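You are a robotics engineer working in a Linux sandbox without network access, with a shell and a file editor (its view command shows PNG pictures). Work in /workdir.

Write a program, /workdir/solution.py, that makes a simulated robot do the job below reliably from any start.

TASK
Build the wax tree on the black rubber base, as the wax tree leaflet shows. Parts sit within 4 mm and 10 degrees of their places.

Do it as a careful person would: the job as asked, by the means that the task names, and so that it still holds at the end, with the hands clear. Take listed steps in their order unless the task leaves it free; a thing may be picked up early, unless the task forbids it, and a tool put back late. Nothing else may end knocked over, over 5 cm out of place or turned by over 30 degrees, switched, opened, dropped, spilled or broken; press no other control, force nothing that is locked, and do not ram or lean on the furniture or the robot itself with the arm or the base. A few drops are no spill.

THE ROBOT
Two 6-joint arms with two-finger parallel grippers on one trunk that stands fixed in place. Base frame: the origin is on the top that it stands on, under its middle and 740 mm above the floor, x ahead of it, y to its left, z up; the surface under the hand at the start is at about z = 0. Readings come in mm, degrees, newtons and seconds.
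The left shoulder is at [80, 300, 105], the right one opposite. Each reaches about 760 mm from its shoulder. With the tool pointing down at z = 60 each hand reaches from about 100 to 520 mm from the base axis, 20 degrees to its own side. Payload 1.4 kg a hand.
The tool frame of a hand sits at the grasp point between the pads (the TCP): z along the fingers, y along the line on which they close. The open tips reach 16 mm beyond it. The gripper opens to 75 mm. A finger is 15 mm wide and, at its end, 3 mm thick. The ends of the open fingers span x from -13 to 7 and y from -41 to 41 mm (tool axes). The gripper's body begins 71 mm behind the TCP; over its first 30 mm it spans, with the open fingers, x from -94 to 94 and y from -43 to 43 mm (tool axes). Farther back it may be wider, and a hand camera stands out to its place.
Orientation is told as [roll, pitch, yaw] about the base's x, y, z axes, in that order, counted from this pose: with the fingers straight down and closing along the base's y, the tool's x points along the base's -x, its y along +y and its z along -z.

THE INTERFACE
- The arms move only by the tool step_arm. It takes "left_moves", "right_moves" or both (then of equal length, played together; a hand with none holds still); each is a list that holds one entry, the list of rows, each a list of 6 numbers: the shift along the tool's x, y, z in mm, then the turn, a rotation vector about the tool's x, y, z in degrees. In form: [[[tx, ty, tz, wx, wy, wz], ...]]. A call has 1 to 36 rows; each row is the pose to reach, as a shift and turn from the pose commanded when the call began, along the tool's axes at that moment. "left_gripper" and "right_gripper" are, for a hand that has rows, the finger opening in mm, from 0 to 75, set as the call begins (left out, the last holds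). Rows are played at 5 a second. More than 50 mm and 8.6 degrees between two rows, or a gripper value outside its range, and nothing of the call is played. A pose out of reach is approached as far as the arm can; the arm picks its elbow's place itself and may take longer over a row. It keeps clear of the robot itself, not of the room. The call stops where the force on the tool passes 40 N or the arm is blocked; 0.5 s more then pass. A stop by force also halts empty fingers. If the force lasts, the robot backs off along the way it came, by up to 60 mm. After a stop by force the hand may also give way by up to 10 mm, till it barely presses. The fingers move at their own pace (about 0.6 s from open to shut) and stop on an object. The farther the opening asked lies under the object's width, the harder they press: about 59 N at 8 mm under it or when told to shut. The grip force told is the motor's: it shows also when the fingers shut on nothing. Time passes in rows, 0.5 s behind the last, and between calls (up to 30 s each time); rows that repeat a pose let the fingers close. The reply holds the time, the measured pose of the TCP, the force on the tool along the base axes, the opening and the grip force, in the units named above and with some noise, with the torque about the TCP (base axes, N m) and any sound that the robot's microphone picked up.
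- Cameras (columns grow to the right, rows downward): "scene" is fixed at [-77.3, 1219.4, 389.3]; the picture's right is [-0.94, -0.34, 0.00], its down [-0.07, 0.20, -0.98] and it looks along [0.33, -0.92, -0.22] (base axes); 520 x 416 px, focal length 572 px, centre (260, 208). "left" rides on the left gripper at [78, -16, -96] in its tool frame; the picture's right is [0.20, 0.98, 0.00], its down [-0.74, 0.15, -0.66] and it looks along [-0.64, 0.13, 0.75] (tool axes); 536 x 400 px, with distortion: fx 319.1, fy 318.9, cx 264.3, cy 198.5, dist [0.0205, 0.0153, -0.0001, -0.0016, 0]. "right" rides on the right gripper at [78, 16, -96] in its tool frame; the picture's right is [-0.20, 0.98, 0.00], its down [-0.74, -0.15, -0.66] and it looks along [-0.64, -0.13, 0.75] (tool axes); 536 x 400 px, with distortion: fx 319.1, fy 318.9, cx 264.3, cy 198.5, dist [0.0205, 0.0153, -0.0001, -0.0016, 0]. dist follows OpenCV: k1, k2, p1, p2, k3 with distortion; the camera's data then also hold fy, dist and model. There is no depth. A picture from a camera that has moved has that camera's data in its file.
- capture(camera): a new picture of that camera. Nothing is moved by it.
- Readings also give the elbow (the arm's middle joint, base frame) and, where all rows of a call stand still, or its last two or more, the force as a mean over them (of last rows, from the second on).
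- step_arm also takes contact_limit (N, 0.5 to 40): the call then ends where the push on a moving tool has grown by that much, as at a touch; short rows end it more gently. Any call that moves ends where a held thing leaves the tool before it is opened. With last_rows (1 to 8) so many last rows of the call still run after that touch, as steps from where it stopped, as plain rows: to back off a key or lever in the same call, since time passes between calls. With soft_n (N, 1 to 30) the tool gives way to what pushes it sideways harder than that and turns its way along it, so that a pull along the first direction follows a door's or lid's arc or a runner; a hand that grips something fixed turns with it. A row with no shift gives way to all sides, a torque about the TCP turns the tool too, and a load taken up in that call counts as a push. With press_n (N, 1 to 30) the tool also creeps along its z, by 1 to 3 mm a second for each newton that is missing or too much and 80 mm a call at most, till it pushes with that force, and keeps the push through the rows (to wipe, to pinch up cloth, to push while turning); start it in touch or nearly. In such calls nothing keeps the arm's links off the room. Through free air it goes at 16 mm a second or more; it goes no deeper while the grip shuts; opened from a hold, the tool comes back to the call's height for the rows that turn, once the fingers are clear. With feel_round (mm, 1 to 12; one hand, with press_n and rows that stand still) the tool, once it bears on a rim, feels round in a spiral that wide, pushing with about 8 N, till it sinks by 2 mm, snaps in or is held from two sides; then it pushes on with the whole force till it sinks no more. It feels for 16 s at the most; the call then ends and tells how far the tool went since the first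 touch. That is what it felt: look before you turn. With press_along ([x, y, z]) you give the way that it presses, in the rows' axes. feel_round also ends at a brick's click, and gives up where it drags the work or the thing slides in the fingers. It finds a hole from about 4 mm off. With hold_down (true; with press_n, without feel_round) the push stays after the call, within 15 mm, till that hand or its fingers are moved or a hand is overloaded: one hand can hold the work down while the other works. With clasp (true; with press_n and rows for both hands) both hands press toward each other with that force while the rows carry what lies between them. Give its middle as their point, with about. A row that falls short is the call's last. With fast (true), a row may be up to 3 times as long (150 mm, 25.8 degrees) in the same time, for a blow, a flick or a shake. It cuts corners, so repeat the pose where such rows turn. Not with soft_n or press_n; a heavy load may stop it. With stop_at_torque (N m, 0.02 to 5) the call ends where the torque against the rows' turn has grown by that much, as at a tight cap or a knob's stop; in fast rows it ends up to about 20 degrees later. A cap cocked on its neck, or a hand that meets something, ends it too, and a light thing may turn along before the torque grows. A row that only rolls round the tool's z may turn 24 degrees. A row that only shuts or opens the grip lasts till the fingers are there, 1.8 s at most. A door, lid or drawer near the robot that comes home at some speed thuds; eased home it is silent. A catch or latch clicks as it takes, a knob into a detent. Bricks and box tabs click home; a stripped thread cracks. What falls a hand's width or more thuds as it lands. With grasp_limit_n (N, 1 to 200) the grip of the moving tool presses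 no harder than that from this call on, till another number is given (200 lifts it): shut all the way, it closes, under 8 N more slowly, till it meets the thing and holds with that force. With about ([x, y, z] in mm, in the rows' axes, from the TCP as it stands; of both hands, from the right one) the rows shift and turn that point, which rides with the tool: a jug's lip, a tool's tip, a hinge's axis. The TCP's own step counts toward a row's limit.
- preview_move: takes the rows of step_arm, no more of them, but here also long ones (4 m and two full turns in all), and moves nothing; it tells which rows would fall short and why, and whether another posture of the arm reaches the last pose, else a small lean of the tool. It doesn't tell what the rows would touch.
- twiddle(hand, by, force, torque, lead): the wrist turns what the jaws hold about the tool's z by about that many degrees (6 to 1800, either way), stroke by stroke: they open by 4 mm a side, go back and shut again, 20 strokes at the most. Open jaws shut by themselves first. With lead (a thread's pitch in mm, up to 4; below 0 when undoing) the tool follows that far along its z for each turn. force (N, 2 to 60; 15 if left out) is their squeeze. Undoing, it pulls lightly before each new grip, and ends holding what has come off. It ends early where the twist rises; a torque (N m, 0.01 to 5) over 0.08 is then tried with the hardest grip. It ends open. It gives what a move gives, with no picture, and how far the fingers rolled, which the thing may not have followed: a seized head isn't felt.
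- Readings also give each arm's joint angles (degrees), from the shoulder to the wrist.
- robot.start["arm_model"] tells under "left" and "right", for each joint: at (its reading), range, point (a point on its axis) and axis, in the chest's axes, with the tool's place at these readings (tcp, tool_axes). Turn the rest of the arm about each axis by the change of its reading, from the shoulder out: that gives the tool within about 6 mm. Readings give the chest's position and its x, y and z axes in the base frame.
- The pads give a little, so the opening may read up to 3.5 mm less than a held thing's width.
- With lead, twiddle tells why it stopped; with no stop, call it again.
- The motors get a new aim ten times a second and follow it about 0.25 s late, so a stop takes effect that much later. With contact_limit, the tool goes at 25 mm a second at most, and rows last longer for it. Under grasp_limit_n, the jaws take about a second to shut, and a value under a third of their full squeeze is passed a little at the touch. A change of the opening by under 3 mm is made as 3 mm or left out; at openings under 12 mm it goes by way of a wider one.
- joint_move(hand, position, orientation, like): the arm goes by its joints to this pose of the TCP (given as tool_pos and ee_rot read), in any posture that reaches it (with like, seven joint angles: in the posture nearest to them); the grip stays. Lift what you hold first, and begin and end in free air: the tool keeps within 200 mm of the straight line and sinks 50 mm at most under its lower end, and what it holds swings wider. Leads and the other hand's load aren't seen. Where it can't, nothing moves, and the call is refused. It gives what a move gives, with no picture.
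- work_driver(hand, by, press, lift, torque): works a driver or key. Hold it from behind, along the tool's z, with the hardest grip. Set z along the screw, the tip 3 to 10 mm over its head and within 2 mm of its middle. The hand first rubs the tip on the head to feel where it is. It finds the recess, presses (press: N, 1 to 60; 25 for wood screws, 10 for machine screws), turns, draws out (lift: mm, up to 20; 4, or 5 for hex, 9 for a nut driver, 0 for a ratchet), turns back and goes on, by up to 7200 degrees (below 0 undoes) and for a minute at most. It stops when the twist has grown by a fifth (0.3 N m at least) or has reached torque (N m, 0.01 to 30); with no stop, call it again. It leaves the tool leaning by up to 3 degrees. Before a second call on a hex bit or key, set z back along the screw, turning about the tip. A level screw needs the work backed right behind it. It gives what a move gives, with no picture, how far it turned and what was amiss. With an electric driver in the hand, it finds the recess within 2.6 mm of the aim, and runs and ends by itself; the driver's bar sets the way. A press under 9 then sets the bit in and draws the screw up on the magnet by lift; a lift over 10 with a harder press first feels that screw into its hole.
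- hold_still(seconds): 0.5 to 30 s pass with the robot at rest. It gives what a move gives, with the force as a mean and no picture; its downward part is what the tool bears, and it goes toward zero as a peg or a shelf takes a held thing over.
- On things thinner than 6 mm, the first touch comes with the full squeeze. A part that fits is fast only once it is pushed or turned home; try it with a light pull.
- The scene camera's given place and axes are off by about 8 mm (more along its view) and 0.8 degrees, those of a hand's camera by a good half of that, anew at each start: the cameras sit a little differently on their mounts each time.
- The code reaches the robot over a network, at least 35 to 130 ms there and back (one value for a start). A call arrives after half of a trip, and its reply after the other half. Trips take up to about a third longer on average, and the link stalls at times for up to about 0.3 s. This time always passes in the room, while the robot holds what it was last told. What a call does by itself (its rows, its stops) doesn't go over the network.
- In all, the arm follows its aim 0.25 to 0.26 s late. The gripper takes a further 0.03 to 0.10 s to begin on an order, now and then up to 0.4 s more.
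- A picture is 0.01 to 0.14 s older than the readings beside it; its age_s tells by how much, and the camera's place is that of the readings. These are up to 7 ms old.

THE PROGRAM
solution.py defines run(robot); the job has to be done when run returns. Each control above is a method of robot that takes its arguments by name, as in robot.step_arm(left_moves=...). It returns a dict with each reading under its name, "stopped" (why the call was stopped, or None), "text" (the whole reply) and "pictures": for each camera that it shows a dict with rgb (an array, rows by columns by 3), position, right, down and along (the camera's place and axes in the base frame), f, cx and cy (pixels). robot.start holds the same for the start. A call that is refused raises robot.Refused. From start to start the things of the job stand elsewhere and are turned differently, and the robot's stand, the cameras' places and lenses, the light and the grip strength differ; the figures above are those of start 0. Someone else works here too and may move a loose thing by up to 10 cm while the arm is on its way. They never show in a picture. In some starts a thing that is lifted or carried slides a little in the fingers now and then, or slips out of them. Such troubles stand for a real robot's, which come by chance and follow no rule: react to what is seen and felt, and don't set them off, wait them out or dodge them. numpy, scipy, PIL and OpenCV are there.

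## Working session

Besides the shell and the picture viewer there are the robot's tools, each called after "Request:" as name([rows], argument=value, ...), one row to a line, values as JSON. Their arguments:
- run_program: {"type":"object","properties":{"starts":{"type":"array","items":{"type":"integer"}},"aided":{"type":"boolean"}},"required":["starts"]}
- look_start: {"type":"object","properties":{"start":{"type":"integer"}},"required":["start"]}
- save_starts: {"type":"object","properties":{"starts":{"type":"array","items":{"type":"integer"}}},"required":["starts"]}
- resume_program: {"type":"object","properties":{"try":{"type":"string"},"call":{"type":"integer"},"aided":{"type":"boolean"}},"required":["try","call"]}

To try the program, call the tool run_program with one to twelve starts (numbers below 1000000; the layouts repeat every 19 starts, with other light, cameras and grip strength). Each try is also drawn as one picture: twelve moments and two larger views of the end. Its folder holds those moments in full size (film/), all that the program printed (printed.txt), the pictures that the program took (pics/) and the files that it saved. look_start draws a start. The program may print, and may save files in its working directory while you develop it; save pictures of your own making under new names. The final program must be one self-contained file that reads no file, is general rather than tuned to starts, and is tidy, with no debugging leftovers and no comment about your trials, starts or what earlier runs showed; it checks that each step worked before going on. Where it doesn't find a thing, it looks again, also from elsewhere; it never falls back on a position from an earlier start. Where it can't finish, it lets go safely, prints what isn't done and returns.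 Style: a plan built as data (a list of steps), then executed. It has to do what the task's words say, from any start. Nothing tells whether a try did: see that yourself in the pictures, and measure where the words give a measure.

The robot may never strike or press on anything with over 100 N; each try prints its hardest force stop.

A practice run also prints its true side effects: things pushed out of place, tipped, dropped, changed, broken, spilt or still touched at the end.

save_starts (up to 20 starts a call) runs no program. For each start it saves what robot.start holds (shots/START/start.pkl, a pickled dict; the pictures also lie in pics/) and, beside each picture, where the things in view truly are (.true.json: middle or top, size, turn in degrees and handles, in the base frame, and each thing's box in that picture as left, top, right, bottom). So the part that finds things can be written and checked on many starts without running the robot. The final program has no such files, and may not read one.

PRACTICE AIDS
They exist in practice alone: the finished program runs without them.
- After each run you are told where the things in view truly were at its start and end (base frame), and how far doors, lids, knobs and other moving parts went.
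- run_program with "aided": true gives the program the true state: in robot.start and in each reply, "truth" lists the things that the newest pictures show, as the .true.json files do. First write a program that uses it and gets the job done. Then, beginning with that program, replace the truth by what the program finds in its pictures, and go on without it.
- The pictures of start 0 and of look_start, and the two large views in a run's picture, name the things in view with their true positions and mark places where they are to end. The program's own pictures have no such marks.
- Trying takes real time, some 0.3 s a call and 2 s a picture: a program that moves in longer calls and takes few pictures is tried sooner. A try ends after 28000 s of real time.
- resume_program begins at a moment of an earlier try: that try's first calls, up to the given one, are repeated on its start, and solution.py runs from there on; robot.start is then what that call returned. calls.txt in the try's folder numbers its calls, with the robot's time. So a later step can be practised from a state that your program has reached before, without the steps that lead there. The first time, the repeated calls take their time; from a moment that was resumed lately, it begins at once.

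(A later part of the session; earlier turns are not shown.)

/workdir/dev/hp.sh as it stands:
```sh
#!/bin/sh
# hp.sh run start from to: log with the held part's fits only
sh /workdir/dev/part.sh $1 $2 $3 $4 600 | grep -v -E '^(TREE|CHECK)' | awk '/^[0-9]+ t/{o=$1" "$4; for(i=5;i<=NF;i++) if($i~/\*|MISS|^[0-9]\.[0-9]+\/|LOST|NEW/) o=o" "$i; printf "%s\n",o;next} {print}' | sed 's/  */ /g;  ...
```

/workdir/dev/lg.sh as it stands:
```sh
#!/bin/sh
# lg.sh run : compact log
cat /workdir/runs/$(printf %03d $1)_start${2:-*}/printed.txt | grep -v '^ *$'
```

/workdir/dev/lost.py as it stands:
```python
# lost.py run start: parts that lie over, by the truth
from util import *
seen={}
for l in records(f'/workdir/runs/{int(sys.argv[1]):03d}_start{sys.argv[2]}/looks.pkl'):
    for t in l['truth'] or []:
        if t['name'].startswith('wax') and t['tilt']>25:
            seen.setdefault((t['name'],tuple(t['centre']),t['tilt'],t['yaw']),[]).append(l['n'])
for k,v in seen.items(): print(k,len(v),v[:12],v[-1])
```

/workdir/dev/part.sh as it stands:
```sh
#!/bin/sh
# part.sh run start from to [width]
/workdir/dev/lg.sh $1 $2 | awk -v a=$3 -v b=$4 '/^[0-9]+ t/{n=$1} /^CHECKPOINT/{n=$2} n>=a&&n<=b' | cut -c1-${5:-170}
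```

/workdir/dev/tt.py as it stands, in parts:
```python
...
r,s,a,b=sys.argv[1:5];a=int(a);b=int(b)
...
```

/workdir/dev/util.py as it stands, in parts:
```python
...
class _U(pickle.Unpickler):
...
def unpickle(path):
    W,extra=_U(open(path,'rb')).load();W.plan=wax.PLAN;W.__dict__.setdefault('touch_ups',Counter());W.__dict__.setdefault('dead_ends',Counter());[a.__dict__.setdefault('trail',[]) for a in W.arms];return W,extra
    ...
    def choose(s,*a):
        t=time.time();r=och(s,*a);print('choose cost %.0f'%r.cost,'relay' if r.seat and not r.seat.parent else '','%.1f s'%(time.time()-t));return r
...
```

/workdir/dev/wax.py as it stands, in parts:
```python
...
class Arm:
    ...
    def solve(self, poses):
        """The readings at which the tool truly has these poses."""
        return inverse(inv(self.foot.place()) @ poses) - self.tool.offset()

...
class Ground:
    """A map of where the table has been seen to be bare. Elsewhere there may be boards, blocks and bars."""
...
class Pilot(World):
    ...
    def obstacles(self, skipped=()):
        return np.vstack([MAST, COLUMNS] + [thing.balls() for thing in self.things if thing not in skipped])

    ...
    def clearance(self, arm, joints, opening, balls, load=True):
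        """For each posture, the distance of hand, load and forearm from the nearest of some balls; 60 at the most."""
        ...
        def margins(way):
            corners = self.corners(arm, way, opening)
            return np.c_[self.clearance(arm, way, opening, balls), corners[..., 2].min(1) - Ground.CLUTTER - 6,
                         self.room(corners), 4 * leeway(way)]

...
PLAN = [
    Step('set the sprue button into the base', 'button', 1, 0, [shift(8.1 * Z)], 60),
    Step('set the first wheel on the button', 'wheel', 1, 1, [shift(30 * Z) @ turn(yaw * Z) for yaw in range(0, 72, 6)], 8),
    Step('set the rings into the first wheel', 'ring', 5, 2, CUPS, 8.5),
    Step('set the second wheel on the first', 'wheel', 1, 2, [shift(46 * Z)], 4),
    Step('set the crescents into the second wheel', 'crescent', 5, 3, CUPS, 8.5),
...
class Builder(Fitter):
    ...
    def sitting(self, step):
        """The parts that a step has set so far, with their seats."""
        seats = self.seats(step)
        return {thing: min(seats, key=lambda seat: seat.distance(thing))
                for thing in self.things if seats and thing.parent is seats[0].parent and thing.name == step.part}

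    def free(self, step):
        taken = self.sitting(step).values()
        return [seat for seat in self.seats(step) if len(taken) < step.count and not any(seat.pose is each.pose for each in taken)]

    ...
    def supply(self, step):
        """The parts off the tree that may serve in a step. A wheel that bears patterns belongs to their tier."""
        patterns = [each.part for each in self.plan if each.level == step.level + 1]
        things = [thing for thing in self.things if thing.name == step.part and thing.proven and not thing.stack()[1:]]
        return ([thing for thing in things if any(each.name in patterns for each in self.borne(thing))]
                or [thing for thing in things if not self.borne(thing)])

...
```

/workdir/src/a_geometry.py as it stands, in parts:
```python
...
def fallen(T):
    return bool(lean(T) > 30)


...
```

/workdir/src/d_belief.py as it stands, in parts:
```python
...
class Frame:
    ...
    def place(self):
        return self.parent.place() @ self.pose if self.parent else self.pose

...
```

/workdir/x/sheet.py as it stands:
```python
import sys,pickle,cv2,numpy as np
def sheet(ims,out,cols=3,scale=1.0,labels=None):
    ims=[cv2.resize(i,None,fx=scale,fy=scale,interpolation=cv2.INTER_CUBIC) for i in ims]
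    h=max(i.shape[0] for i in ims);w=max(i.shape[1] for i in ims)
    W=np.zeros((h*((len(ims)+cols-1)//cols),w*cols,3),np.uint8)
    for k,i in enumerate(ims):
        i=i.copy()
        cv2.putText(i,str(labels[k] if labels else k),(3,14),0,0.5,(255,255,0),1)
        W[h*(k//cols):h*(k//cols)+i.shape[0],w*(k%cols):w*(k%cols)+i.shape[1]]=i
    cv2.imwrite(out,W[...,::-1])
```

```bash
cd /workdir/dev && for s in 21 23 25 29; do echo == $s; sh lg.sh 25 $s | grep -E '^PICK|^choose|DROP|^Trying' | awk '/^choose/{c=$3" "$4;next} /^PICK/{ if($8 !~ /^l[0-9]\./ || d) print $0" cost "c; d=0; next} /DROP/{d=1} {print}' | cut -c1-130 | grep -v purpose | uniq | head -32; python lost.py 25 $s | awk '$7<30' | cut -c1-100 | head -14; done
```

```text
== 21
PICK 40 left button(98.3,142.4,0.0 y0 l0.0 e2 m0) width 19 tilt 10 cost 6 0.4
PICK 113 left wheel(116.3,491.6,0.0 y42 l0.0 e2 m0) width 19 tilt 20 cost 4 6.7
PICK 152 left ring(460.6,149.0,5.0 y97 l0.1 e4 m0) width 6 tilt 25 cost 10 0.2
   !! DROP 170 ring [460.49 148.59  57.08]
PICK 178 left ring(460.7,148.1,5.1 y96 l4.3 e2 m0) width 6 tilt 25 cost 10 0.2
PICK 219 left ring(415.0,143.1,5.1 y97 l0.3 e7 m0) width 6 tilt 25 cost 9 0.2
PICK 268 left ring(369.2,138.1,5.0 y97 l0.2 e11 m0) width 6 tilt 25 cost 8 0.1
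   !! DROP 285 ring [369.03 137.88  58.46]
PICK 291 left ring(368.5,138.0,5.0 y96 l0.0 e2 m0) width 6 tilt 25 cost 8 0.1
PICK 333 left ring(277.6,127.6,4.9 y97 l0.3 e7 m0) width 6 tilt 25 cost 8 0.2
PICK 378 left ring(323.1,132.9,5.0 y97 l0.3 e10 m0) width 6 tilt 25 cost 7 0.0
PICK 429 left wheel(294.8,589.2,-0.0 y20 l0.1 e7 m0) width 19 tilt 25 cost 5 0.3
PICK 465 left crescent(408.8,193.5,5.0 y96 l0.3 e12 m0) width 6 tilt 10 cost 12 0.2
PICK 512 left crescent(454.6,198.7,5.0 y96 l0.2 e9 m0) width 6 tilt 25 cost 12 0.2
   !! DROP 527 crescent [456.09 197.82  57.78]
PICK 538 left crescent(363.1,188.2,5.0 y96 l0.2 e14 m0) width 6 tilt 10 cost 12 0.1
PICK 576 left crescent(271.5,177.7,5.0 y97 l0.2 e8 m0) width 6 tilt 30 cost 10 0.1
PICK 618 left crescent(317.4,183.0,5.0 y96 l0.3 e12 m0) width 6 tilt 20 cost 10 0.0
PICK 660 left crescent(432.7,201.9,17.2 y-60 l90.8 e5 m0) width 23.072215259399663 tilt -91 cost 40 relay
PICK 684 left crescent(313.2,249.9,4.5 y-149 l88.6 e5 m0) width 23 tilt 60 cost 28 2.2
PICK 731 left wheel(415.7,624.4,-0.1 y25 l0.1 e7 m0) width 19 tilt 30 cost 10 0.1
PICK 766 left drop(418.3,487.8,5.0 y90 l0.2 e6 m0) width 17 tilt 30 cost 14 0.1
PICK 820 left drop(372.2,487.9,5.0 y90 l0.4 e7 m0) width 17 tilt 25 cost 14 0.1
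PICK 867 left drop(326.0,487.9,5.0 y90 l0.4 e11 m0) width 17 tilt 35 cost 17 0.0
   !! DROP 882 drop [325.8  487.9   61.25]
PICK 888 left drop(327.1,490.1,5.0 y97 l0.4 e2 m0) width 17 tilt 35 cost 17 0.0
PICK 924 left drop(463.8,487.9,5.0 y90 l0.1 e7 m0) width 6 tilt 30 cost 12 0.0
PICK 969 left drop(279.6,488.3,4.9 y91 l0.1 e10 m0) width 6 tilt 30 cost 9 0.0
PICK 1014 left star(239.2,63.1,0.0 y137 l0.2 e11 m0) width 7 tilt 30 cost 6 0.1
== 23
PICK 182 left button(315.6,587.1,-0.1 y0 l0.1 e4 m0) width 19 tilt 20 cost 6 0.6
PICK 226 left wheel(310.2,514.8,-0.0 y10 l0.1 e6 m0) width 19 tilt 20 cost 4 5.9
PICK 268 left ring(434.1,59.1,5.1 y99 l0.4 e9 m0) width 6 tilt 25 cost 10 0.2
PICK 312 left ring(388.4,51.8,5.0 y99 l0.4 e10 m0) width 6 tilt 25 cost 9 0.2
PICK 363 left ring(342.9,44.7,5.0 y99 l0.2 e13 m0) width 6 tilt 25 cost 8 0.1
   !! DROP 380 ring [342.87  44.11  59.76]
PICK 388 left ring(344.3,43.7,5.1 y98 l0.6 e2 m0) width 6 tilt 25 cost 8 0.1
   !! DROP 402 ring [342.48  43.95  59.89]
PICK 412 left ring(341.9,44.3,4.7 y98 l10.2 e2 m0) width 6 tilt 25 cost 9 0.1
   !! DROP 424 ring [342.58  44.41  60.03]
PICK 430 left ring(251.7,30.7,5.0 y99 l0.1 e13 m0) width 6 tilt 25 cost 8 0.1
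PICK 466 left ring(342.5,46.3,5.1 y135 l6.8 e5 m0) width 6 tilt 20 cost 8 0.1
   !! DROP 484 ring [344.    44.91  59.04]
PICK 490 left ring(341.3,47.8,5.0 y135 l0.2 e2 m0) width 6 tilt 25 cost 8 0.1
PICK 529 left ring(297.3,38.4,5.1 y99 l0.2 e14 m0) width 6 tilt 25 cost 8 0.0
PICK 570 left wheel(30.6,465.3,-0.0 y2 l0.1 e4 m0) width 19 tilt 25 cost 5 0.3
PICK 609 left crescent(425.7,109.4,4.9 y99 l0.4 e15 m0) width 23 tilt 25 cost 14 0.2
PICK 651 left crescent(380.4,102.2,5.0 y99 l0.3 e15 m0) width 23 tilt 25 cost 14 0.2
PICK 697 left crescent(335.0,95.0,5.0 y99 l0.3 e13 m0) width 6 tilt 5 cost 13 0.1
PICK 744 left crescent(244.1,80.5,5.0 y99 l0.2 e13 m0) width 6 tilt 30 cost 10 0.1
PICK 788 left crescent(289.4,87.8,5.0 y99 l0.3 e17 m0) width 6 tilt 25 cost 9 0.0
   !! DROP 804 crescent [289.14  86.72  59.65]
PICK 816 left crescent(287.8,89.2,5.0 y99 l0.2 e2 m0) width 6 tilt 25 cost 9 0.0
PICK 862 left wheel(441.1,570.0,0.0 y50 l0.0 e5 m0) width 19 tilt 30 cost 9 0.1
PICK 902 left drop(161.4,402.8,5.0 y82 l0.1 e2 m0) width 17 tilt 15 cost 19 0.1
   !! DROP 915 drop [161.52 403.55  59.64]
PICK 933 left drop(343.6,375.6,5.0 y82 l0.4 e13 m0) width 17 tilt 30 cost 13 0.1
PICK 988 left drop(298.1,382.5,5.0 y82 l0.5 e10 m0) width 6 tilt 35 cost 12 0.1
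PICK 1027 left drop(207.1,396.2,4.9 y81 l0.2 e12 m0) width 6 tilt 25 cost 10 0.1
PICK 1080 left drop(252.5,389.4,5.0 y81 l0.3 e12 m0) width 6 tilt 30 cost 9 0.0
PICK 1128 left drop(130.4,400.4,16.7 y89 l90.2 e4 m0) width 17.37389914007224 tilt 90 cost 91 relay
PICK 1153 right drop(264.8,184.7,2.6 y29 l90.4 e6 m0) width 17 tilt 63 cost 79 2.2
== 25
PICK 40 left button(216.6,585.8,0.0 y0 l0.1 e5 m0) width 19 tilt 15 cost 5 0.6
PICK 103 left wheel(113.9,480.4,-0.0 y21 l0.1 e3 m0) width 19 tilt 20 cost 3 6.8
PICK 145 left ring(333.7,57.2,4.9 y99 l0.3 e3 m0) width 6 tilt 25 cost 7 0.3
   !! DROP 163 ring [333.89  56.6   58.36]
PICK 169 left ring(333.9,57.4,5.0 y98 l0.1 e2 m0) width 6 tilt 25 cost 7 0.3
PICK 208 left ring(197.2,35.3,5.1 y99 l0.3 e5 m0) width 6 tilt 25 cost 7 0.2
PICK 247 left ring(287.7,50.3,5.1 y99 l0.2 e7 m0) width 6 tilt 25 cost 7 0.1
PICK 294 left ring(242.2,43.1,5.0 y99 l0.2 e7 m0) width 6 tilt 25 cost 7 0.1
   !! DROP 310 ring [242.25  43.37  58.83]
PICK 316 left ring(242.9,41.4,5.0 y98 l0.3 e2 m0) width 6 tilt 25 cost 7 0.1
PICK 357 left ring(150.7,28.7,4.9 y99 l0.0 e6 m0) width 6 tilt 20 cost 7 0.0
   !! DROP 373 ring [151.14  28.46  59.45]
PICK 379 left ring(150.8,30.1,5.0 y95 l0.2 e2 m0) width 6 tilt 20 cost 7 0.1
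   !! DROP 391 ring [151.21  27.73  59.33]
PICK 397 left ring(152.1,26.4,5.0 y95 l0.5 e2 m0) width 6 tilt 20 cost 7 0.0
PICK 447 left wheel(336.7,560.2,-0.1 y23 l0.1 e5 m0) width 19 tilt 25 cost 5 0.4
PICK 492 left crescent(325.1,106.7,5.0 y99 l0.3 e5 m0) width 23 tilt 25 cost 12 0.3
PICK 535 left crescent(234.0,92.2,5.0 y99 l0.1 e7 m0) width 6 tilt 30 cost 10 0.2
   !! DROP 553 crescent [233.4   92.35  60.1 ]
PICK 559 left crescent(233.9,92.1,5.0 y99 l0.1 e2 m0) width 6 tilt 30 cost 10 0.2
PICK 598 left crescent(143.2,78.2,4.9 y99 l0.2 e5 m0) width 6 tilt 20 cost 10 0.1
PICK 646 left crescent(188.5,85.3,5.0 y99 l0.2 e8 m0) width 6 tilt 25 cost 9 0.1
PICK 685 left crescent(279.4,99.2,5.0 y99 l0.2 e10 m0) width 6 tilt 30 cost 9 0.0
   !! DROP 702 crescent [279.69  97.79  59.69]
PICK 713 left crescent(282.0,97.1,5.0 y99 l0.2 e2 m0) width 6 tilt 30 cost 9 0.0
PICK 754 left crescent(332.3,202.8,86.8 y152 l6.0 e14 m0) width 6 tilt 40 cost 9 0.0
PICK 785 left wheel(467.8,526.3,-0.1 y49 l0.2 e5 m0) width 19 tilt 30 cost 8 0.1
PICK 825 left drop(397.7,367.7,5.0 y87 l0.4 e7 m0) width 17 tilt 30 cost 12 0.2
PICK 859 left drop(306.0,374.1,5.1 y86 l0.4 e5 m0) width 17 tilt 25 cost 13 0.1
   !! DROP 872 drop [306.34 374.09  59.46]
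PICK 878 left drop(306.6,374.1,5.0 y85 l0.1 e2 m0) width 17 tilt 25 cost 13 0.1
   !! DROP 890 drop [305.28 373.93  59.78]
== 29
PICK 31 right button(126.5,-61.7,-0.0 y0 l0.0 e4 m0) width 19 tilt 20 cost 8 0.6
PICK 71 left wheel(183.0,154.9,-0.0 y1 l0.1 e3 m0) width 19 tilt 30 cost 10 5.2
PICK 126 right ring(341.4,-215.2,5.1 y91 l0.2 e3 m0) width 22 tilt 30 cost 18 0.3
   !! DROP 139 ring [ 340.47 -215.85   58.11]
PICK 145 right ring(341.4,-215.4,5.0 y92 l0.2 e2 m0) width 22 tilt 30 cost 18 0.2
PICK 189 right ring(433.4,-213.6,5.2 y91 l1.9 e6 m0) width 6 tilt 25 cost 12 0.1
   !! DROP 203 ring [ 434.46 -212.92   57.33]
PICK 211 right ring(433.7,-215.5,5.0 y91 l0.3 e2 m0) width 6 tilt 25 cost 12 0.1
PICK 251 right ring(296.0,-215.5,5.1 y91 l0.3 e6 m0) width 6 tilt 30 cost 11 0.1
PICK 286 right ring(250.1,-216.4,5.1 y90 l0.1 e8 m0) width 6 tilt 25 cost 11 0.0
PICK 321 right ring(388.0,-214.3,5.0 y91 l0.1 e9 m0) width 6 tilt 25 cost 11 0.0
PICK 362 right wheel(302.9,29.0,0.0 y60 l0.1 e10 m0) width 19 tilt 30 cost 11 0.3
PICK 406 right crescent(295.2,-165.8,5.0 y91 l0.3 e12 m0) width 23 tilt 35 cost 19 0.3
   !! DROP 418 crescent [ 294.74 -166.42   59.84]
PICK 424 right crescent(341.2,-165.1,5.0 y91 l0.2 e15 m0) width 23 tilt 35 cost 19 0.2
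PICK 522 right crescent(433.3,-163.6,5.0 y91 l0.4 e12 m0) width 6 tilt 30 cost 15 0.2
PICK 562 right crescent(249.3,-166.4,5.0 y91 l0.1 e11 m0) width 6 tilt 30 cost 14 0.1
PICK 604 right crescent(387.1,-164.3,5.0 y91 l0.2 e14 m0) width 6 tilt 30 cost 15 0.0
PICK 641 right crescent(307.0,-182.1,17.4 y134 l90.5 e7 m0) width 23.020812064481845 tilt 90 cost 40 relay
PICK 698 right crescent(193.1,-77.2,3.3 y45 l89.0 e9 m0) width 23 tilt 63 cost 30 2.5
Trying again: the right hand does not come to rest at its goal.
PICK 968 left wheel(224.2,314.3,-0.0 y13 l0.1 e5 m0) width 19 tilt 35 cost 16 0.1
PICK 1018 right drop(292.9,182.7,4.9 y77 l0.2 e7 m0) width 6 tilt 35 cost 22 0.1
PICK 1074 left drop(472.6,143.5,4.9 y78 l0.2 e9 m0) width 6 tilt 40 cost 22 0.1
   !! DROP 1087 drop [472.9  142.93  54.7 ]
PICK 1093 left drop(473.0,144.4,5.0 y76 l0.0 e2 m0) width 6 tilt 40 cost 22 0.2
   !! DROP 1107 drop [472.42 144.76  55.58]
PICK 1115 left drop(474.9,142.9,5.0 y73 l0.3 e2 m0) width 17 tilt 30 cost 24 0.2
Trying again: the wheel is not where it should be.
Trying again: the left arm fell short.
PICK 1167 left drop(427.9,153.5,4.9 y78 l0.2 e12 m0) width 6 tilt 40 cost 20 0.1
Trying again: the drop is not where it should be.
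```

```bash
cd /workdir/dev && sh hp.sh 25 29 698 968 150 | grep -v '^[0-9]* r' | sed 's/ on \[.*//' | awk '/^[0-9]+ l/{printf "%s", $0; next} {print}' | cut -c1-170 | head -170
```

```text
choose cost 30 2.5 s
PICK 698 right crescent(193.1,-77.2,3.3 y45 l89.0 e9 m0) width 23 tilt 63
 glide right [ 28. 2. 120. 64. 27. 71.] err [-0.13 -0.16 0.05 0.04 -0.21 0.06] [215. -98. 83.] F [ 1.2 -0.1 0.3]
 glide right [ 28. 5. 125. 56. 27. 71.] err [ 0.05 0.19 -0.3 0.42 -0.18 -0. ] [213. -98. 51.] F [-0.3 0.2 0.8]
 glide right [ 28. 9. 129. 49. 27. 71.] err [ 0.21 -0.03 0.14 0.23 0.22 0.52] [211. -96. 22.] F [ 0.3 -0.5 0.6]
 error [ 3.81 -0.31 -2.2 0.01 -0.82 0.07]
 nudge [ 0. 0.4 0. -0.63 -0.73 0. ] got [ 0.1 0.1 0.02 -0.99 -0.98 0.03]
 error [-1.77 -0.11 -0.12 -0.12 0.2 0.02]
 nudge [0.17 0. 0. 0.28 0. 0. ] got [ 0.4 -0.01 -0.03 0.07 -0. -0. ]
 error [ 0.19 -1.65 -0.12 -0.24 0.13 -0.14]
 nudge [-0.2 -0. 0. 0. -0.13 -1.04] got [ 0.04 -0.03 0.01 0.02 -0.48 -1.12]
 grip (0,) 20.6 25.7
 glide right [ 29. 3. 121. 62. 25. 71.] err [-0.08 0.05 -0.09 -0.25 0.01 -0.11] [214. -97. 74.] F [0.2 1. 0. ]
in hand [ 0.21 -0.19 0.04 0.3 0.34 1.54]
 glide right [ 25. -5. 116. 46. 28. 18.] err [-0.2 -0.09 -0.09 -0.47 0.4 -0.25] [ 286. -101. 116.] F [1.3 0.8 0.4]
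 glide right [ 22. -2. 115. 12. 44. -27.] err [ 0.07 -0.17 0.1 -0.81 -0.1 0.12] [406. -59. 170.] F [-0.8 0.2 0.3]
 glide left [-48. -18. 124. 19. 0. 0.] err [ 0.42 -0.1 0.27 -0.72 -0.78 0.51] [300. 26. 181.] F [ 0.9 0. -0.8]
720 l cr*1.00/39/5  [ 1.34 -0.47 52.97 1.43 0.01 0.78] glide right [ 22. -2. 125. -3. 44. -25.] err [ 0.12 0.26 -0.49 0.05 0.07 0.25] [408. -59. 135.] F [-0.2 0.5 0.4]
723 l cr*0.86/29/3  [-0.64 -1.72 18.51 -0.81 0.81 0.11] error [-4.71 -5.24 -2.84 0.06 -0.3 -0.06]
 nudge [ 0. 0.49 0. 0.78 0. -1.06] got [-0.02 0.91 0.02 1.4 0.01 -1.2 ]
726 l cr*0.89/27/2  [1.52 1.26 8.1 0.97 0.16 0.62] error [ 7.84 2.57 2.4 0.74 -0.18 -0.37]
 nudge [ 0. -0.43 0. -0.65 0. 0. ] got [ 0.1 -0.39 0.01 -1.9 -0.02 0.07]
729 l cr*0.95/21/1  [-3.03 -2.95 16.51 -0.67 1.94 0.59] error [-15.38 -6.33 -1.82 0.4 0.69 -0.34]
 nudge [0. 0. 0. 1.34 0. 0. ] got [-0.06 -0.04 0.01 2.02 0.01 -0.06]
732 l cr*1.00/28/2  [ 1.8 1.45 10.79 0.79 0.41 0.65] error [ 9.33 2.97 1.03 0.79 -0.23 -0.39]
 nudge [ 0. 0. 0. -0.77 0. 0. ] got [ 0.05 0.02 -0.02 -1.23 -0.01 0.05]
735 l cr*0.80/30/5  [-1.21 -1.17 14.29 0.02 1.36 0.74] error [-5.86 -2.36 -0.7 0.65 0.3 -0.43]
 nudge [0. 0. 0. 0.5 0. 0. ] got [-0.04 -0.01 -0.01 0.4 0.03 -0. ]
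738 l cr*0.96/28/2  [-0.35 -0.41 13.26 0.32 1.08 0.77] error [-1.46 -0.79 -0.19 0.74 0.12 -0.45]
 nudge [0. 0. 0. 0.13 0. 0. ] got [-0.11 0. 0.03 0.32 -0.01 -0.07]
741 l cr*0.87/31/1  [ 0.45 0.34 12.28 0.58 0.83 0.8 ] error [ 2.67 0.84 0.29 0.82 -0.02 -0.47]
 nudge [ 0. 0. 0. -0.22 0. 0. ] got [ 0.03 0.01 -0.02 -1.81 0.02 -0. ]
744 l cr*0.85/26/2  [-3.8 -3.23 17.42 -0.66 2.23 0.77] error [-18.66 -6.27 -2.28 0.53 0.79 -0.44]
 nudge [ 0. -0. 0. 1.52 0. 0.26] got [-0.1 -0.03 0.01 2.41 -0.01 0.2 ]
747 l cr*0.87/31/2  [ 2.13 1.69 10.52 1.03 0.24 0.74] error [11.05 3.43 1.15 0.9 -0.4 -0.44]
 nudge [ 0. -0. 0. -0.86 0. -0.18] got [ 0.03 0.02 0. -1.42 -0. -0.23]
750 l cr*0.97/29/2  [-1.57 -1.37 14.54 0.07 1.52 0.86] error [-7.48 -2.61 -0.83 0.74 0.38 -0.5 ]
 nudge [0. 0. 0. 0.63 0. 0. ] got [ 0.06 -0.01 -0.03 1.12 -0.01 -0.06]
753 l cr*0.75/30/1  [ 1.12 0.98 11.37 0.83 0.68 0.87] error [ 6.22 2.23 0.73 0.92 -0.11 -0.51]
 nudge [ 0. 0. 0. -0.52 0. 0. ] got [ 0.1 0.01 -0. -1.83 -0.03 0.07]
756 l cr*0.92/25/3  [-3.18 -2.46 16.52 -0.4 2.07 0.84] error [-15.18 -4.29 -1.83 0.64 0.7 -0.48]
 nudge [ 0. 0. 0. 1.14 -0. 0.47] got [ 0.06 -0.01 0.03 1.54 0.01 0.33]
759 l cr*0.86/28/1  [ 0.8 0.39 12.16 0.65 0.6 0.72] error [ 4.11 0.54 0.35 0.8 -0.2 -0.42]
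 nudge [ 0. -0. 0. -0.25 0. -0.27] got [-0.08 0.01 -0.03 -1.55 0.03 -0.23]
762 l cr*0.96/23/0  [-3.21 -3.04 16.67 -0.43 2.01 0.81] error [-16.16 -6.42 -1.9 0.6 0.65 -0.47]
 nudge [0. 0. 0. 1.4 0. 0. ] got [-0.07 0.01 0.03 2.33 -0.01 -0.04]
765 l cr*0.88/32/4  [2.54 2.34 9.87 1.25 0.23 0.82] error [13.66 5.26 1.47 1.03 -0.4 -0.49]
 nudge [ 0. 0. 0. -1.15 0. 0. ] got [-0.03 0. -0.02 -2.21 0. 0.05]
768 l cr*0.90/21/1  [-2.91 -2.73 16.27 -0.29 1.93 0.81] error [-14.54 -5.69 -1.7 0.66 0.59 -0.47]
 nudge [0. 0. 0. 1.25 0. 0. ] got [ 0. -0.01 0.02 1.71 0.02 0.01]
771 l cr*0.75/29/1  [ 1.28 0.97 11.29 0.86 0.58 0.82] error [ 6.81 2. 0.78 0.91 -0.19 -0.48]
 nudge [ 0. 0. 0. -0.53 0. -0.12] got [ 0.08 0. -0. -2.5 -0.03 -0. ]
774 l cr*0.88/25/1  [-4.67 -4.24 18.5 -0.81 2.52 0.78] error [-23.44 -8.75 -2.84 0.55 0.93 -0.44]
 nudge [0. 0. 0. 2.03 0. 0. ] got [ 0.05 -0. -0.01 2.41 0. -0. ]
777 l cr*0.80/31/1  [ 1. 0.74 11.63 0.82 0.69 0.8 ] error [ 5.41 1.54 0.61 0.92 -0.13 -0.47]
 nudge [ 0. -0. 0. -0.42 0. -0.1 ] got [-0.06 -0.01 -0.01 -1.8 0.03 -0.17]
780 l cr*0.92/24/0  [-3.41 -3.06 16.74 -0.41 2.18 0.85] error [-16.93 -6.21 -1.94 0.67 0.76 -0.49]
 nudge [0. 0. 0. 1.45 0. 0. ] got [ 0.11 -0.01 -0.03 1.99 -0.02 -0.01]
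783 l cr*0.82/30/1  [ 1.16 1. 11.29 0.9 0.71 0.88] error [ 6.42 2.29 0.77 0.97 -0.1 -0.52]
 nudge [ 0. 0. 0. -0.54 0. 0. ] got [-0.11 0.02 0.03 -1.69 -0.01 0. ]
786 l cr*0.90/20/2  [-2.79 -2.5 15.97 -0.23 1.99 0.87] error [-13.74 -5.02 -1.55 0.71 0.65 -0.5 ]
 nudge [0. 0. 0. 1.17 0. 0. ] got [-0.02 -0. -0.02 1.68 -0.02 -0.01]
789 l cr*0.82/30/1  [ 1.14 0.96 11.32 0.9 0.71 0.86] error [ 6.27 2.18 0.76 0.97 -0.1 -0.51]
 nudge [ 0. 0. 0. -0.53 0. 0. ] got [-0.05 -0.02 0.02 -1.59 0.03 0.02]
792 l cr*0.79/20/2  [-2.66 -2.39 15.81 -0.2 1.93 0.86] error [-13.1 -4.79 -1.47 0.71 0.62 -0.5 ]
 nudge [0. 0. 0. 1.12 0. 0. ] got [ 0.09 0.05 -0.01 1.4 0. -0.01]
795 l cr*0.82/30/0  [ 0.81 0.7 11.65 0.78 0.81 0.87] error [ 4.64 1.64 0.6 0.93 -0.03 -0.51]
 nudge [ 0. 0. 0. -0.39 0. 0. ] got [ 0.1 -0.02 0.01 -1.3 -0.02 -0.01]
798 l cr*0.74/23/1  [-2.42 -2.22 15.53 -0.13 1.87 0.85] error [-11.96 -4.53 -1.33 0.73 0.58 -0.49]
 nudge [0. 0. 0. 1.02 0. 0. ] got [-0. -0.01 0.01 1.71 0.02 0.1 ]
801 l cr*0.96/30/1  [ 1.86 1.6 10.49 1.08 0.49 0.83] error [ 9.97 3.51 1.16 1.01 -0.23 -0.49]
 nudge [ 0. 0. 0. -0.83 0. 0. ] got [ 0.01 0.01 -0.02 -2.22 -0.02 -0. ]
804 l cr*0.92/25/2  [-3.53 -3.17 16.92 -0.45 2.23 0.82] error [-17.54 -6.46 -2.03 0.67 0.79 -0.47]
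 nudge [0. 0. 0. 1.5 0. 0. ] got [-0.04 -0.01 0.02 1.91 0.01 0.01]
807 l cr*0.86/30/1  [ 1.07 0.81 11.38 0.85 0.74 0.83] error [ 5.76 1.7 0.73 0.95 -0.08 -0.49]
 nudge [ 0. 0. 0. -0.45 0. -0.09] got [ 0.01 0.02 0.01 -1.59 -0.02 -0.08]
810 l cr*0.80/20/1  [-2.72 -2.45 15.89 -0.24 1.98 0.84] error [-13.43 -4.94 -1.51 0.7 0.65 -0.49]
 nudge [0. 0. 0. 1.15 0. 0. ] got [-0.02 -0.03 -0.01 2.1 0.02 -0.01]
Trying again: the right hand does not come to rest at its goal.
812 l cr*0.83/31/3 grip (0,) 20.6 26.3
 glide right [ 22. -4. 116. 10. 45. -26.] err [-0.18 -0.17 0.12 0.3 0.02 -0.01] [403. -62. 171.] F [-0.5 -0.4 -0.3]
 glide left [ 0. -28. 110. 84. 0. 0.] err [ 0.22 0.12 -0.52 0.1 1.01 -0.92] [217. 302. 192.] F [ 1.2 -0.9 1.5]
 glide right [ 22. -4. 108. 19. 45. -26.] err [ 0.15 -0.18 0. -0.15 -0. 0.01] [403. -61. 212.] F [ 0.2 -0.4 0.5]
 glide right [ 23. 1. 107. 23. 41. -31.] err [-0.13 0. -0.09 0.55 -0.09 0.01] [408. -61. 170.] F [0.2 0.3 0. ]
 glide left [-59. -13. 119. 25. 29. -23.] err [ 0.15 0.49 -0.02 -0.22 0.03 0.02] [294. 18. 175.] F [ 1.5 -1.5 0.4]
822 l cr*0.67/36/24  [-0.92 2.87 52.34 1.83 -0.11 -0.37] glide right [ 23. 1. 117. 10. 42. -30.] err [-0. 0.15 -0.46 0.39 -0.01 -0.09] [408. -59. 135.] F [ 0.8 -0.3 0.8]
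825 l cr*0.94/34/56  [ 0.6 -1.26 17.85 -0.59 0.95 0.55] error [ 0.54 -5.31 -2.48 0.25 -0.17 -0.31]
 nudge [ 0. 0.54 -0. 0.26 -0.43 0. ] got [-0.01 0.54 0. 0.39 -0.91 -0. ]
828 l crMISS  [-0.87 0.38 12.05 0.73 0.7 0.12] error [-2.21 3.02 0.44 0.9 -0.13 -0.07]
 nudge [0. 0. 0. 0. 0.29 0. ] got [ 0.07 -0.02 0.05 -0.05 0.29 0.01]
831 l crMISS  [-0.07 0.1 12.35 0.8 0.6 0.45] nudge [0. 1.1 0. 0. 0. 0. ] got [-0.01 1.05 0.03 -0.03 0.01 0.01]
 SINK 7.6 [-0.01 1.05 0.03 -0.03 0.01 0.01] F [-0.1 -0.2 -0.1]
834 l crMISS cr*0.70/33/17 crMISS  [ 0.06 -0.42 5.57 4.89 -0.22 0.89] nudge [ 0. -1.05 -0. 0. -0. -0. ] got [ 0.12 -0.93 -0.05 0.01 -0.01 0. ]
837 l cr*0.91/35/21  [-0.01 1.56 11.59 5.39 0.44 1.17]839 l crMISS cr*0.94/32/10  [-0.08 1.7 11.63 6.02 0.5 1.61] error [12.74 11.48 0.06 4.72 -1.87 -1.14]
 nudge [ 0. -1.13 2.56 -4. -0.31 1.86] got [-0.18 -1.23 2.89 -4.78 -0.5 1.99]
842 l cr*1.00/53/12  [-2.04 -0.03 12.21 5.03 1.33 0.23] error [-0.21 7.11 0.03 4.3 -0.99 -0.28]
 nudge [ 0. -1.15 2.69 -4. 0. 1.2 ] got [ 0.02 -1.28 2.75 -4.54 -0.09 1.31]
845 l cr*0.80/49/7  [-2.59 -1.75 14.4 3.23 2.35 -0.31] error [-8.57 -0.12 -0.9 3.34 0.06 0.11]
 nudge [ 0. 0.11 -0. 0.34 0. 1.05] got [ 0.04 0.02 -0.01 0.52 -0.03 1.1 ]
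848 l crMISS cr*1.00/53/4  [ 0.04 -0.39 12.75 3.8 0.92 -0.65] error [ 4.05 1.49 -0.1 3.28 -0.95 0.3 ]
 nudge [ 0. 0.16 -0. -0.33 0. 0. ] got [-0.03 0.25 -0.02 -0.78 0.03 -0. ]
851 l cr*0.82/41/3  [-2.06 -2.22 13.24 3.46 1.3 -0.57] error [-6.99 -2.67 -0.29 3.15 -0.63 0.27]
 nudge [ 0. -0.31 0.39 0. 0. 0.08] got [ 0.03 -0.41 0.7 -0.01 -0.02 0.1 ]
854 l crMISS cr*0.96/53/1  [ 0.39 -0.06 11.39 3.71 1.02 -0.55] error [ 5.38 1.98 0.61 3.18 -0.71 0.25]
 nudge [ 0. 0. 0. -0.44 0. 0. ] got [ 0.04 0.03 -0.01 -1. -0.01 0.07]
857 l crMISS cr*0.80/45/2  [-1.96 -2.25 14.15 3.07 1.68 -0.53] error [-7.22 -3.14 -0.74 3.01 -0.34 0.25]
 nudge [0. 0. 0. 0.6 0. 0. ] got [ 0.1 -0.02 0.01 0.4 -0. 0.02]
860 l crMISS cr*0.76/53/5  [-1. -1.32 12.99 3.44 1.38 -0.45] error [-1.8 -0.85 -0.18 3.15 -0.54 0.2 ]
 nudge [ 0. -0. 0. 0.14 0. 0.03] got [ 0.03 -0.01 -0.01 0.09 0.03 0.08]
863 l cr*0.75/53/2  [-0.79 -1.22 12.87 3.52 1.25 -0.44] error [-0.71 -0.7 -0.12 3.17 -0.65 0.19]
 nudge [0. 0. 0. 0.07 0. 0. ] got [ 0.03 -0.01 -0.02 -0. -0.02 0.01]
866 l cr*0.78/53/3  [-0.79 -1.19 12.86 3.57 1.24 -0.41] error [-0.56 -0.56 -0.12 3.2 -0.67 0.17]
 nudge [0. 0. 0. 0.05 0. 0. ] got [ 0.02 0.01 0.01 0.11 -0.01 0.01]
869 l cr*0.85/53/3  [-0.39 -0.83 12.38 3.71 1.12 -0.38] error [ 1.66 0.31 0.11 3.25 -0.75 0.14]
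 nudge [ 0. 0. 0. -0.12 0. -0.05] got [ 0.01 0.01 -0.01 -0.01 -0.01 -0.01]
872 l cr*0.79/53/2  [-0.51 -0.93 12.52 3.7 1.15 -0.34] error [ 1.11 0.1 0.04 3.26 -0.74 0.12]
 nudge [ 0. 0. 0. -0.08 0. -0.04] got [-0.01 0.02 0. -0.61 0. 0.01]
875 l cr*0.79/47/2  [-1.91 -2.18 14.17 3.29 1.56 -0.34] error [-6.43 -2.77 -0.76 3.14 -0.5 0.13]
 nudge [0. 0. 0. 0.53 0. 0. ] got [ 0.01 -0.01 0.01 0.51 0.03 -0.02]
878 l cr*0.82/53/3  [-0.73 -1.09 12.74 3.66 1.21 -0.28] error [ 0.01 -0.22 -0.07 3.26 -0.71 0.09]
 nudge [0. 1.15 0. 0. 0. 0. ] got [ 0. 0.94 0.07 -0.1 -0.01 0.02]
 SINK 7.9 [ 0. 0.94 0.07 -0.1 -0.01 0.02] F [-0.8 -0.2 0.3]
881 l cr*0.79/36/2  [-0. -0.82 7.17 7.88 0.76 -1.07] nudge [-0. -0.94 -0. 0. 0. -0. ] got [-0.01 -0.87 -0.08 0.1 -0.02 -0.01]
884 l crMISS cr*0.96/53/4  [-0.43 -0.27 12.13 3.99 0.92 -0.55]886 l cr*0.96/53/3  [-0.43 -0.31 12.18 4.12 0.88 -0.56] error [ 3.21 2.81 0.16 3.49 -1. 0.25]
 nudge [ 0. 0.12 0. -0.37 0.13 0. ] got [ 0.02 0.3 -0.01 -0.32 0.04 -0. ]
889 l cr*0.94/51/4  [-1.02 -1.09 11.1 4.13 0.87 -0.4 ] error [-0.32 0.5 0.72 3.44 -0.9 0.15]
 nudge [ 0. -0.21 0. 0. 0. 0.12] got [ 0. -0.19 0.02 -0.07 0.01 0.02]
892 l cr*0.96/54/2  [-0.98 -1.11 12.6 3.97 1. -0.39] error [-0.16 0.4 -0.04 3.43 -0.92 0.15]
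 nudge [0. 0. 0. 0. 0. 0.08] got [-0.01 0. 0. -0. -0.02 0.2 ]
895 l cr*0.98/54/1  [-0.74 -1.1 12.59 3.96 0.81 -0.46] error [ 0.72 0.07 -0.03 3.37 -1.05 0.19]
 nudge [ 0. 0. 0. -0.06 0. 0. ] got [ 0. -0.05 -0.02 -0.2 0.02 -0. ]
898 l cr*1.00/53/2  [-1.4 -1.72 13.35 3.79 1.01 -0.43] error [-2.8 -1.44 -0.4 3.32 -0.93 0.18]
 nudge [0. 0. 0. 0.24 0. 0. ] got [-0.02 0.02 0. 0.41 -0. -0. ]
901 l cr*0.94/52/2  [-0.29 -0.65 12.07 4.12 0.68 -0.41] error [ 3.29 1.22 0.21 3.43 -1.13 0.16]
 nudge [ 0. 0. 0. -0.27 0. 0. ] got [-0.12 0.03 0.02 -0.4 0.08 -0.01]
904 l cr*1.00/53/2  [-1.26 -1.57 13.15 3.82 0.94 -0.36] error [-2.02 -1.08 -0.3 3.32 -0.97 0.14]
 nudge [0. 0. 0. 0.17 0. 0. ] got [ 0.06 -0.02 -0.03 0.08 -0.09 0. ]
907 l cr*1.00/53/1  [-1.23 -1.55 13.18 3.86 0.95 -0.36] error [-1.79 -0.99 -0.32 3.35 -0.98 0.14]
 nudge [0. 0. 0. 0.15 0. 0. ] got [-0. 0.01 -0. 0.51 0.01 0.01]
910 l cr*0.92/53/3  [ 0.13 -0.29 11.6 4.26 0.56 -0.35] error [ 5.6 2.06 0.43 3.48 -1.22 0.12]
 nudge [ 0. 0. 0. -0.46 0. -0.01] got [ 0.06 -0.01 0. -0.3 -0.01 -0.09]
913 l cr*0.94/55/2  [-0.74 -1.02 12.54 4.02 0.84 -0.32] error [ 0.99 0.4 -0.01 3.42 -1.04 0.11]
 nudge [ 0. 0. 0. -0.09 0. 0. ] got [ 0.03 0. 0. -0.21 -0. 0.06]
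916 l cr*0.98/53/2  [-1.21 -1.46 13.07 3.88 0.99 -0.32] error [-1.57 -0.7 -0.27 3.37 -0.95 0.11]
 nudge [ 0. -0. 0. 0.12 0. 0.03] got [-0. -0. 0. 0.01 0.01 0.03]
919 l cr*0.98/53/2  [-1.14 -1.42 13.03 3.88 0.96 -0.31] error [-1.26 -0.64 -0.24 3.37 -0.97 0.1 ]
 nudge [0. 0. 0. 0.1 0. 0. ] got [-0.08 0. -0.01 0.19 0.01 -0.02]
922 l cr*0.94/55/1  [-0.73 -1.03 12.55 3.99 0.82 -0.3 ] error [ 0.95 0.29 -0.02 3.39 -1.05 0.1 ]
 nudge [ 0. 0. 0. -0.08 0. 0. ] got [ 0.07 0.01 0. -0.61 -0.02 0.01]
925 l cr*0.98/49/2  [-2.14 -2.38 14.22 3.56 1.27 -0.33] error [-6.84 -3.06 -0.81 3.26 -0.77 0.13]
 nudge [ 0. -0.18 0.41 0. 0. 0. ] got [-0. -0.32 0.44 -0.02 -0.01 -0. ]
928 l cr*0.92/53/3  [-0.65 -0.98 13.35 3.65 1.17 -0.33] error [ 0.71 0.12 -0.39 3.26 -0.78 0.12]
 nudge [ 0. 0.14 -0. -0.06 0. 0. ] got [-0.08 0.04 0. -0. 0.02 -0.01]
931 l cr*0.98/53/2  [-0.65 -0.96 13.09 3.66 1.15 -0.31] error [ 0.7 0.18 -0.26 3.26 -0.77 0.11]
 nudge [ 0. 0. 0. -0.06 0. 0. ] got [-0.13 -0.03 0.02 -0.07 -0.02 -0.08]
934 l cr*0.98/55/1  [-0.95 -1.23 13.48 3.58 1.26 -0.3 ] error [-0.87 -0.43 -0.45 3.24 -0.71 0.11]
 nudge [0. 0.11 0. 0.06 0. 0.04] got [0.1 0.03 0.03 0.31 0.01 0.09]
937 l cr*0.92/52/2  [-0.03 -0.41 12.33 3.84 0.99 -0.3 ] error [ 4.01 1.49 0.11 3.31 -0.86 0.1 ]
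 nudge [ 0. 0. 0. -0.33 0. 0. ] got [ 0.11 0.01 -0.03 -0.63 -0. -0.01]
940 l cr*0.94/53/2  [-1.57 -1.81 14.14 3.39 1.43 -0.32] error [-4.3 -1.87 -0.76 3.18 -0.6 0.12]
 nudge [0. 0. 0. 0.36 0. 0. ] got [ 0.08 -0. 0. 0.2 -0. 0. ]
943 l cr*1.00/53/3  [-0.69 -1.63 13.58 3.53 1.31 -0.24] error [-0.62 -2.38 -0.49 3.23 -0.67 0.07]
 nudge [ 0. 0. 0. 0.18 -0.16 0. ] got [-0. -0.03 -0.01 0.01 -0.52 -0.01]
946 l cr*0.96/48/3  [-2.35 -1.05 13.02 3.78 1.51 -0.7 ] error [-5.62 2.58 -0.23 3.46 -0.54 0.33]
 nudge [0. 0. 0. 0. 0. 1.37] got [-0.01 0.01 -0.01 -0.02 -0.01 1.52]
949 l cr*0.93/43/3  [-0.66 -1.06 12.97 3.73 0.14 -1.34] error [ 0.56 -0.08 -0.19 3.01 -1.47 0.73]
 nudge [ 0. 0. 0. 0. 0. -0.13] got [-0.05 0.01 -0. -0. 0.02 -0.19]
952 l cr*0.95/41/1  [-0.85 -1.08 12.96 3.72 0.28 -1.26] error [-0.19 0.11 -0.19 3.05 -1.37 0.68]
 nudge [0. 0. 0. 0. 0. 0.04] got [-0.07 -0.01 -0. 0.01 0.01 -0. ]
955 l cr*0.97/41/1  [-0.85 -1.08 12.96 3.72 0.29 -1.26] error [-0.22 0.11 -0.18 3.05 -1.37 0.68]
```

```bash
cd /workdir/dev && cat > t.py <<'E'
from util import *
import glob
out={}
for d in sorted(glob.glob('/workdir/runs/024_start*')):
    for f in sorted(glob.glob(d+'/ck_*.pkl'),key=lambda f:int(f.split('_')[-1][:-4]))[:21]:
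        W,_=unpickle(f);W.ground=Ground();W.ground.margins[:]=60
        due=[s for s in PLAN if len(W.sitting(s))<s.count]
        if not due or due[0].count==1 or any(a.held for a in W.arms): continue
        st=due[0]
        if not W.supply(st) or any(fallen(t.pose) for t in W.supply(st)): continue
        r=W.choose(st,W.supply(st),W.free(st))
        j=r.arm.solve(r.seat.place()@r.grasp)
        c=W.clearance(r.arm,j[None],r.width+12,W.obstacles([r.thing]),False)[0]
        out.setdefault((st.part,r.width),[]).append(round(float(c),1))
for k,v in out.items(): print(k,len(v),sorted(v)[:14],np.median(v))
E
OMP_NUM_THREADS=1 python t.py; sh tt.py 2>/dev/null; python tt.py 24 27 300 365 | cut -c1-260 | head -70
```

```text
('ring', 6) 59 [5.8, 5.9, 5.9, 5.9, 5.9, 5.9, 5.9, 5.9, 5.9, 5.9, 5.9, 5.9, 5.9, 5.9] 5.9
('crescent', 6) 54 [4.7, 4.7, 4.8, 4.8, 4.9, 4.9, 4.9, 4.9, 4.9, 5.0, 5.0, 5.0, 5.0, 5.0] 5.1
('drop', 6) 39 [5.3, 5.4, 5.4, 5.5, 5.6, 5.6, 5.6, 5.6, 5.6, 5.6, 5.6, 5.6, 5.6, 5.6] 5.6
('drop', 17) 11 [9.2, 9.2, 9.7, 9.7, 9.7, 9.7, 9.7, 9.7, 9.7, 10.8, 13.5] 9.7
('crescent', 23) 14 [8.4, 8.4, 8.4, 8.4, 11.3, 11.3, 11.3, 11.3, 13.4, 13.4, 14.7, 14.7, 14.7, 14.7] 11.3
('ring', 22) 1 [11.6] 11.6
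301 l TRUE W(2,-1,66)-6/0 ri 0/2 0/1 0/0 0/0
 in seat [ 0.44 -0.12 4.49 -0.63 -0.51 -1.3 ]
302 r TRUE W(2,-1,66)-6/0 ri 0/1 0/1 0/0 0/0
 in seat [ 0.53 -0.09 4.37 -0.57 -0.46 -1.32]
 grip (np.float64(11.1),) 11.1 0.0
 grip (np.float64(19.8),) 20.2 0.1
305 l TRUE W(2,-1,67)-6/0 ri 0/1 0/0 0/0 0/0
 in seat [ 0.5 0.2 -0.28 0.11 -1.24 0.91]
306 r TRUE W(2,-1,67)-6/0 ri 0/1 0/0 0/0 0/0
 in seat [ 0.11 0.13 -0.52 0.17 -0.92 0.74]
 glide left [-15. -3. 106. 52. 6. -10.] err [ 0.02 -0.09 0.25 -0.17 -0.07 0.07] [363. 228. 131.] F [-0.1 0.2 -1.4]
308 l TRUE W(2,-1,67)-6/0 ri 0/1 0/0 0/0 0/0
 in seat [ 0.1 0.1 -0.5 0.08 -0.9 1.02]
309 r TRUE W(2,-1,67)-6/0 ri 0/1 0/0 0/0 0/0
 in seat [-0.06 0.08 -0.47 0.11 -0.61 0.89]
choose cost 7 0.1 s
PICK 309 left ring(172.3,55.2,5.1 y81 l0.3 e8 m0) width 6 tilt 25
 glide right [ 46. -28. 110. 84. 0. 0.] err [ 0.07 0.13 0.15 -0.41 -0.05 0.31] [ 162. -188. 189.] F [ 0.1 -0.2 0. ]
 glide right [ 0. -43. 110. 84. 0. 0.] err [-0.19 -0.17 0.43 0.13 -0.3 -0.5 ] [ 180. -303. 220.] F [-0.7 -1.5 -2.2]
 glide right [ 0. -28. 110. 84. 0. 0.] err [-0.09 0.06 -0.2 0.59 -0.49 0.01] [ 208. -302. 191.] F [ 1.4 -0.3 0.9]
 glide left [-61. -12. 120. 51. -15. 35.] err [ 0.03 -0.06 0.02 -0.37 -0.05 0.22] [173. 58. 106.] F [-0.2 -0.7 0.6]
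314 l TRUE W(2,-1,67)-6/0 ri 0/0 0/0 0/0 0/0
 glide left [-61. -11. 126. 43. -15. 36.] err [-0.1 -0.12 -0.06 0.37 0.02 0.11] [172. 60. 73.] F [ 0.1 0.1 -0.5]
316 l TRUE W(2,-1,67)-6/0 ri 0/0 0/0 0/0 0/0
 glide left [-61. -10. 132. 36. -15. 35.] err [-0.06 0.06 -0.29 0.75 0.08 0.08] [173. 61. 44.] F [0.2 0.4 0.5]
318 l TRUE W(2,-1,67)-6/0 ri 0/0 0/0 0/0 0/0
 nudge [ 0. 0.97 -0. -0.58 0. 0.85] got [-0.1 1.14 -0.02 -0.65 -0.01 1.01]
320 l TRUE W(2,-1,67)-6/0 ri 0/0 0/0 0/0 0/0
 grip (0,) 7.6 43.0
322 l TRUE W(2,-1,67)-6/0 ri 0/0 0/0 0/0 0/0
 glide left [-61. -11. 121. 50. -15. 37.] err [ 0.19 -0.36 0.43 -0.09 -0.03 0.19] [173. 60. 95.] F [-0.6 0. -0.9]
324 l TRUE W(2,-1,67)-6/0 ri 0/0 0/0 0/0 0/0
in hand [ 0.07 -0.16 -0.81 -0.22 -1.23 0.54]
 glide left [ -0. -1. 96. 58. -12. 31.] err [-0.16 -0.22 0.21 0.03 0.23 -0.25] [388. 289. 171.] F [-0.6 -0.2 -0.9]
 glide left [ -0. 4. 100. 58. -15. 38.] err [-0.13 -0.31 0.57 -0.36 0.41 -0.51] [386. 286. 128.] F [-0.9 -0.3 -1.2]
327 l TRUE W(2,-1,67)-6/0 ri 0/0 0/0 0/0 1/1 0/0
 in seat [ 0.82 0.59 51.44 -0.13 0.17 0.59]
 glide right [ -0. -43. 110. 85. -0. 0.] err [-0.22 -0.11 0.61 -0.44 0.18 -0.21] [ 180. -302. 220.] F [-0.2 -0.2 -1.6]
 glide right [ 49. -28. 110. 84. 0. 0.] err [-0.04 -0.08 -0.15 1. 0.6 -0.4 ] [ 153. -187. 190.] F [ 0.6 -1.1 -0.3]
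 glide right [ 49. 27. 86. 17. 25. -19.] err [ 0.53 -0.3 0.37 -0.25 -0. 0.06] [360. 155. 130.] F [-0.3 -0.4 -0.4]
331 l TRUE W(2,-1,67)-6/0 ri 0/0 0/0 0/0 1/1 0/0
 in seat [ 0.85 0.53 51.45 -0.13 0.43 0.61]
332 r TRUE W(2,-1,67)-6/0 ri 0/0 0/0 0/0 1/1 0/0
 in seat [ 1.15 0.6 51.64 -0.11 0.31 0.65]
 glide left [ -0. 3. 109. 48. -15. 38.] err [ 0.05 -0.15 0.17 0.21 0.06 -0.16] [386. 286. 91.] F [-0.2 0.7 -0.5]
334 l TRUE W(2,-1,67)-6/0 ri 0/0 0/0 0/0 0/0 0/0
 in seat [ 0.87 -0.08 14.93 -0.68 0.72 0.17]
335 r TRUE W(2,-1,67)-6/0 ri 0/0 0/0 0/0 0/0 0/0
 in seat [ 0.73 -0.1 14.85 -0.68 0.75 0.15]
 nudge [ 0. 0.58 0. -0.33 -0.19 0.12] got [ 0.05 0.21 0.03 -0.18 -0. -0.01]
337 l TRUE W(2,-1,67)-6/0 ri 0/0 0/0 0/0 0/0 0/0
 in seat [ 0.25 -0.61 13.95 -0.67 0.74 0.14]
338 r TRUE W(2,-1,67)-6/0 ri 0/0 0/0 0/0 0/0 0/0
 in seat [ 0.19 -0.62 13.9 -0.66 0.76 0.14]
 nudge [ 0. 0.38 0. -0.15 -0.17 0. ] got [-0.14 0.39 0.01 -0.1 -0.02 -0.02]
340 l TRUE W(2,-1,67)-6/0 ri 0/0 0/0 0/0 0/1 0/0
 in seat [ 0.07 -0.42 11.59 -0.41 0.56 0.09]
341 r TRUE W(2,-1,67)-6/0 ri 0/0 0/0 0/0 0/1 0/0
 in seat [ 0.07 -0.42 11.59 -0.41 0.56 0.08]
 nudge [ 0. 0. 0. 0. -0.1 0. ] got [-0.06 -0.01 -0. 0. -0.1 0.02]
343 l TRUE W(2,-1,67)-6/0 ri 0/0 0/0 0/0 0/1 0/0
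 in seat [-0.11 -0.22 11.6 -0.34 0.64 0.04]
344 r TRUE W(2,-1,67)-6/0 ri 0/0 0/0 0/0 0/1 0/0
 in seat [-0.11 -0.22 11.61 -0.34 0.64 0.03]
 nudge [0. 0. 0. 0. 0. 0.19] got [ 0.01 -0. 0. 0. 0. 0. ]
346 l TRUE W(2,-1,67)-6/0 ri 0/0 0/0 0/0 0/1 0/0
 in seat [-0.12 -0.26 11.59 -0.35 0.67 0. ]
347 r TRUE W(2,-1,67)-6/0 ri 0/0 0/0 0/0 0/1 0/0
 in seat [-0.11 -0.26 11.6 -0.35 0.67 -0. ]
 nudge [0. 1.25 0. 0. 0. 0. ] got [ 0.09 1.09 0.05 -0.02 0.01 0. ]
```

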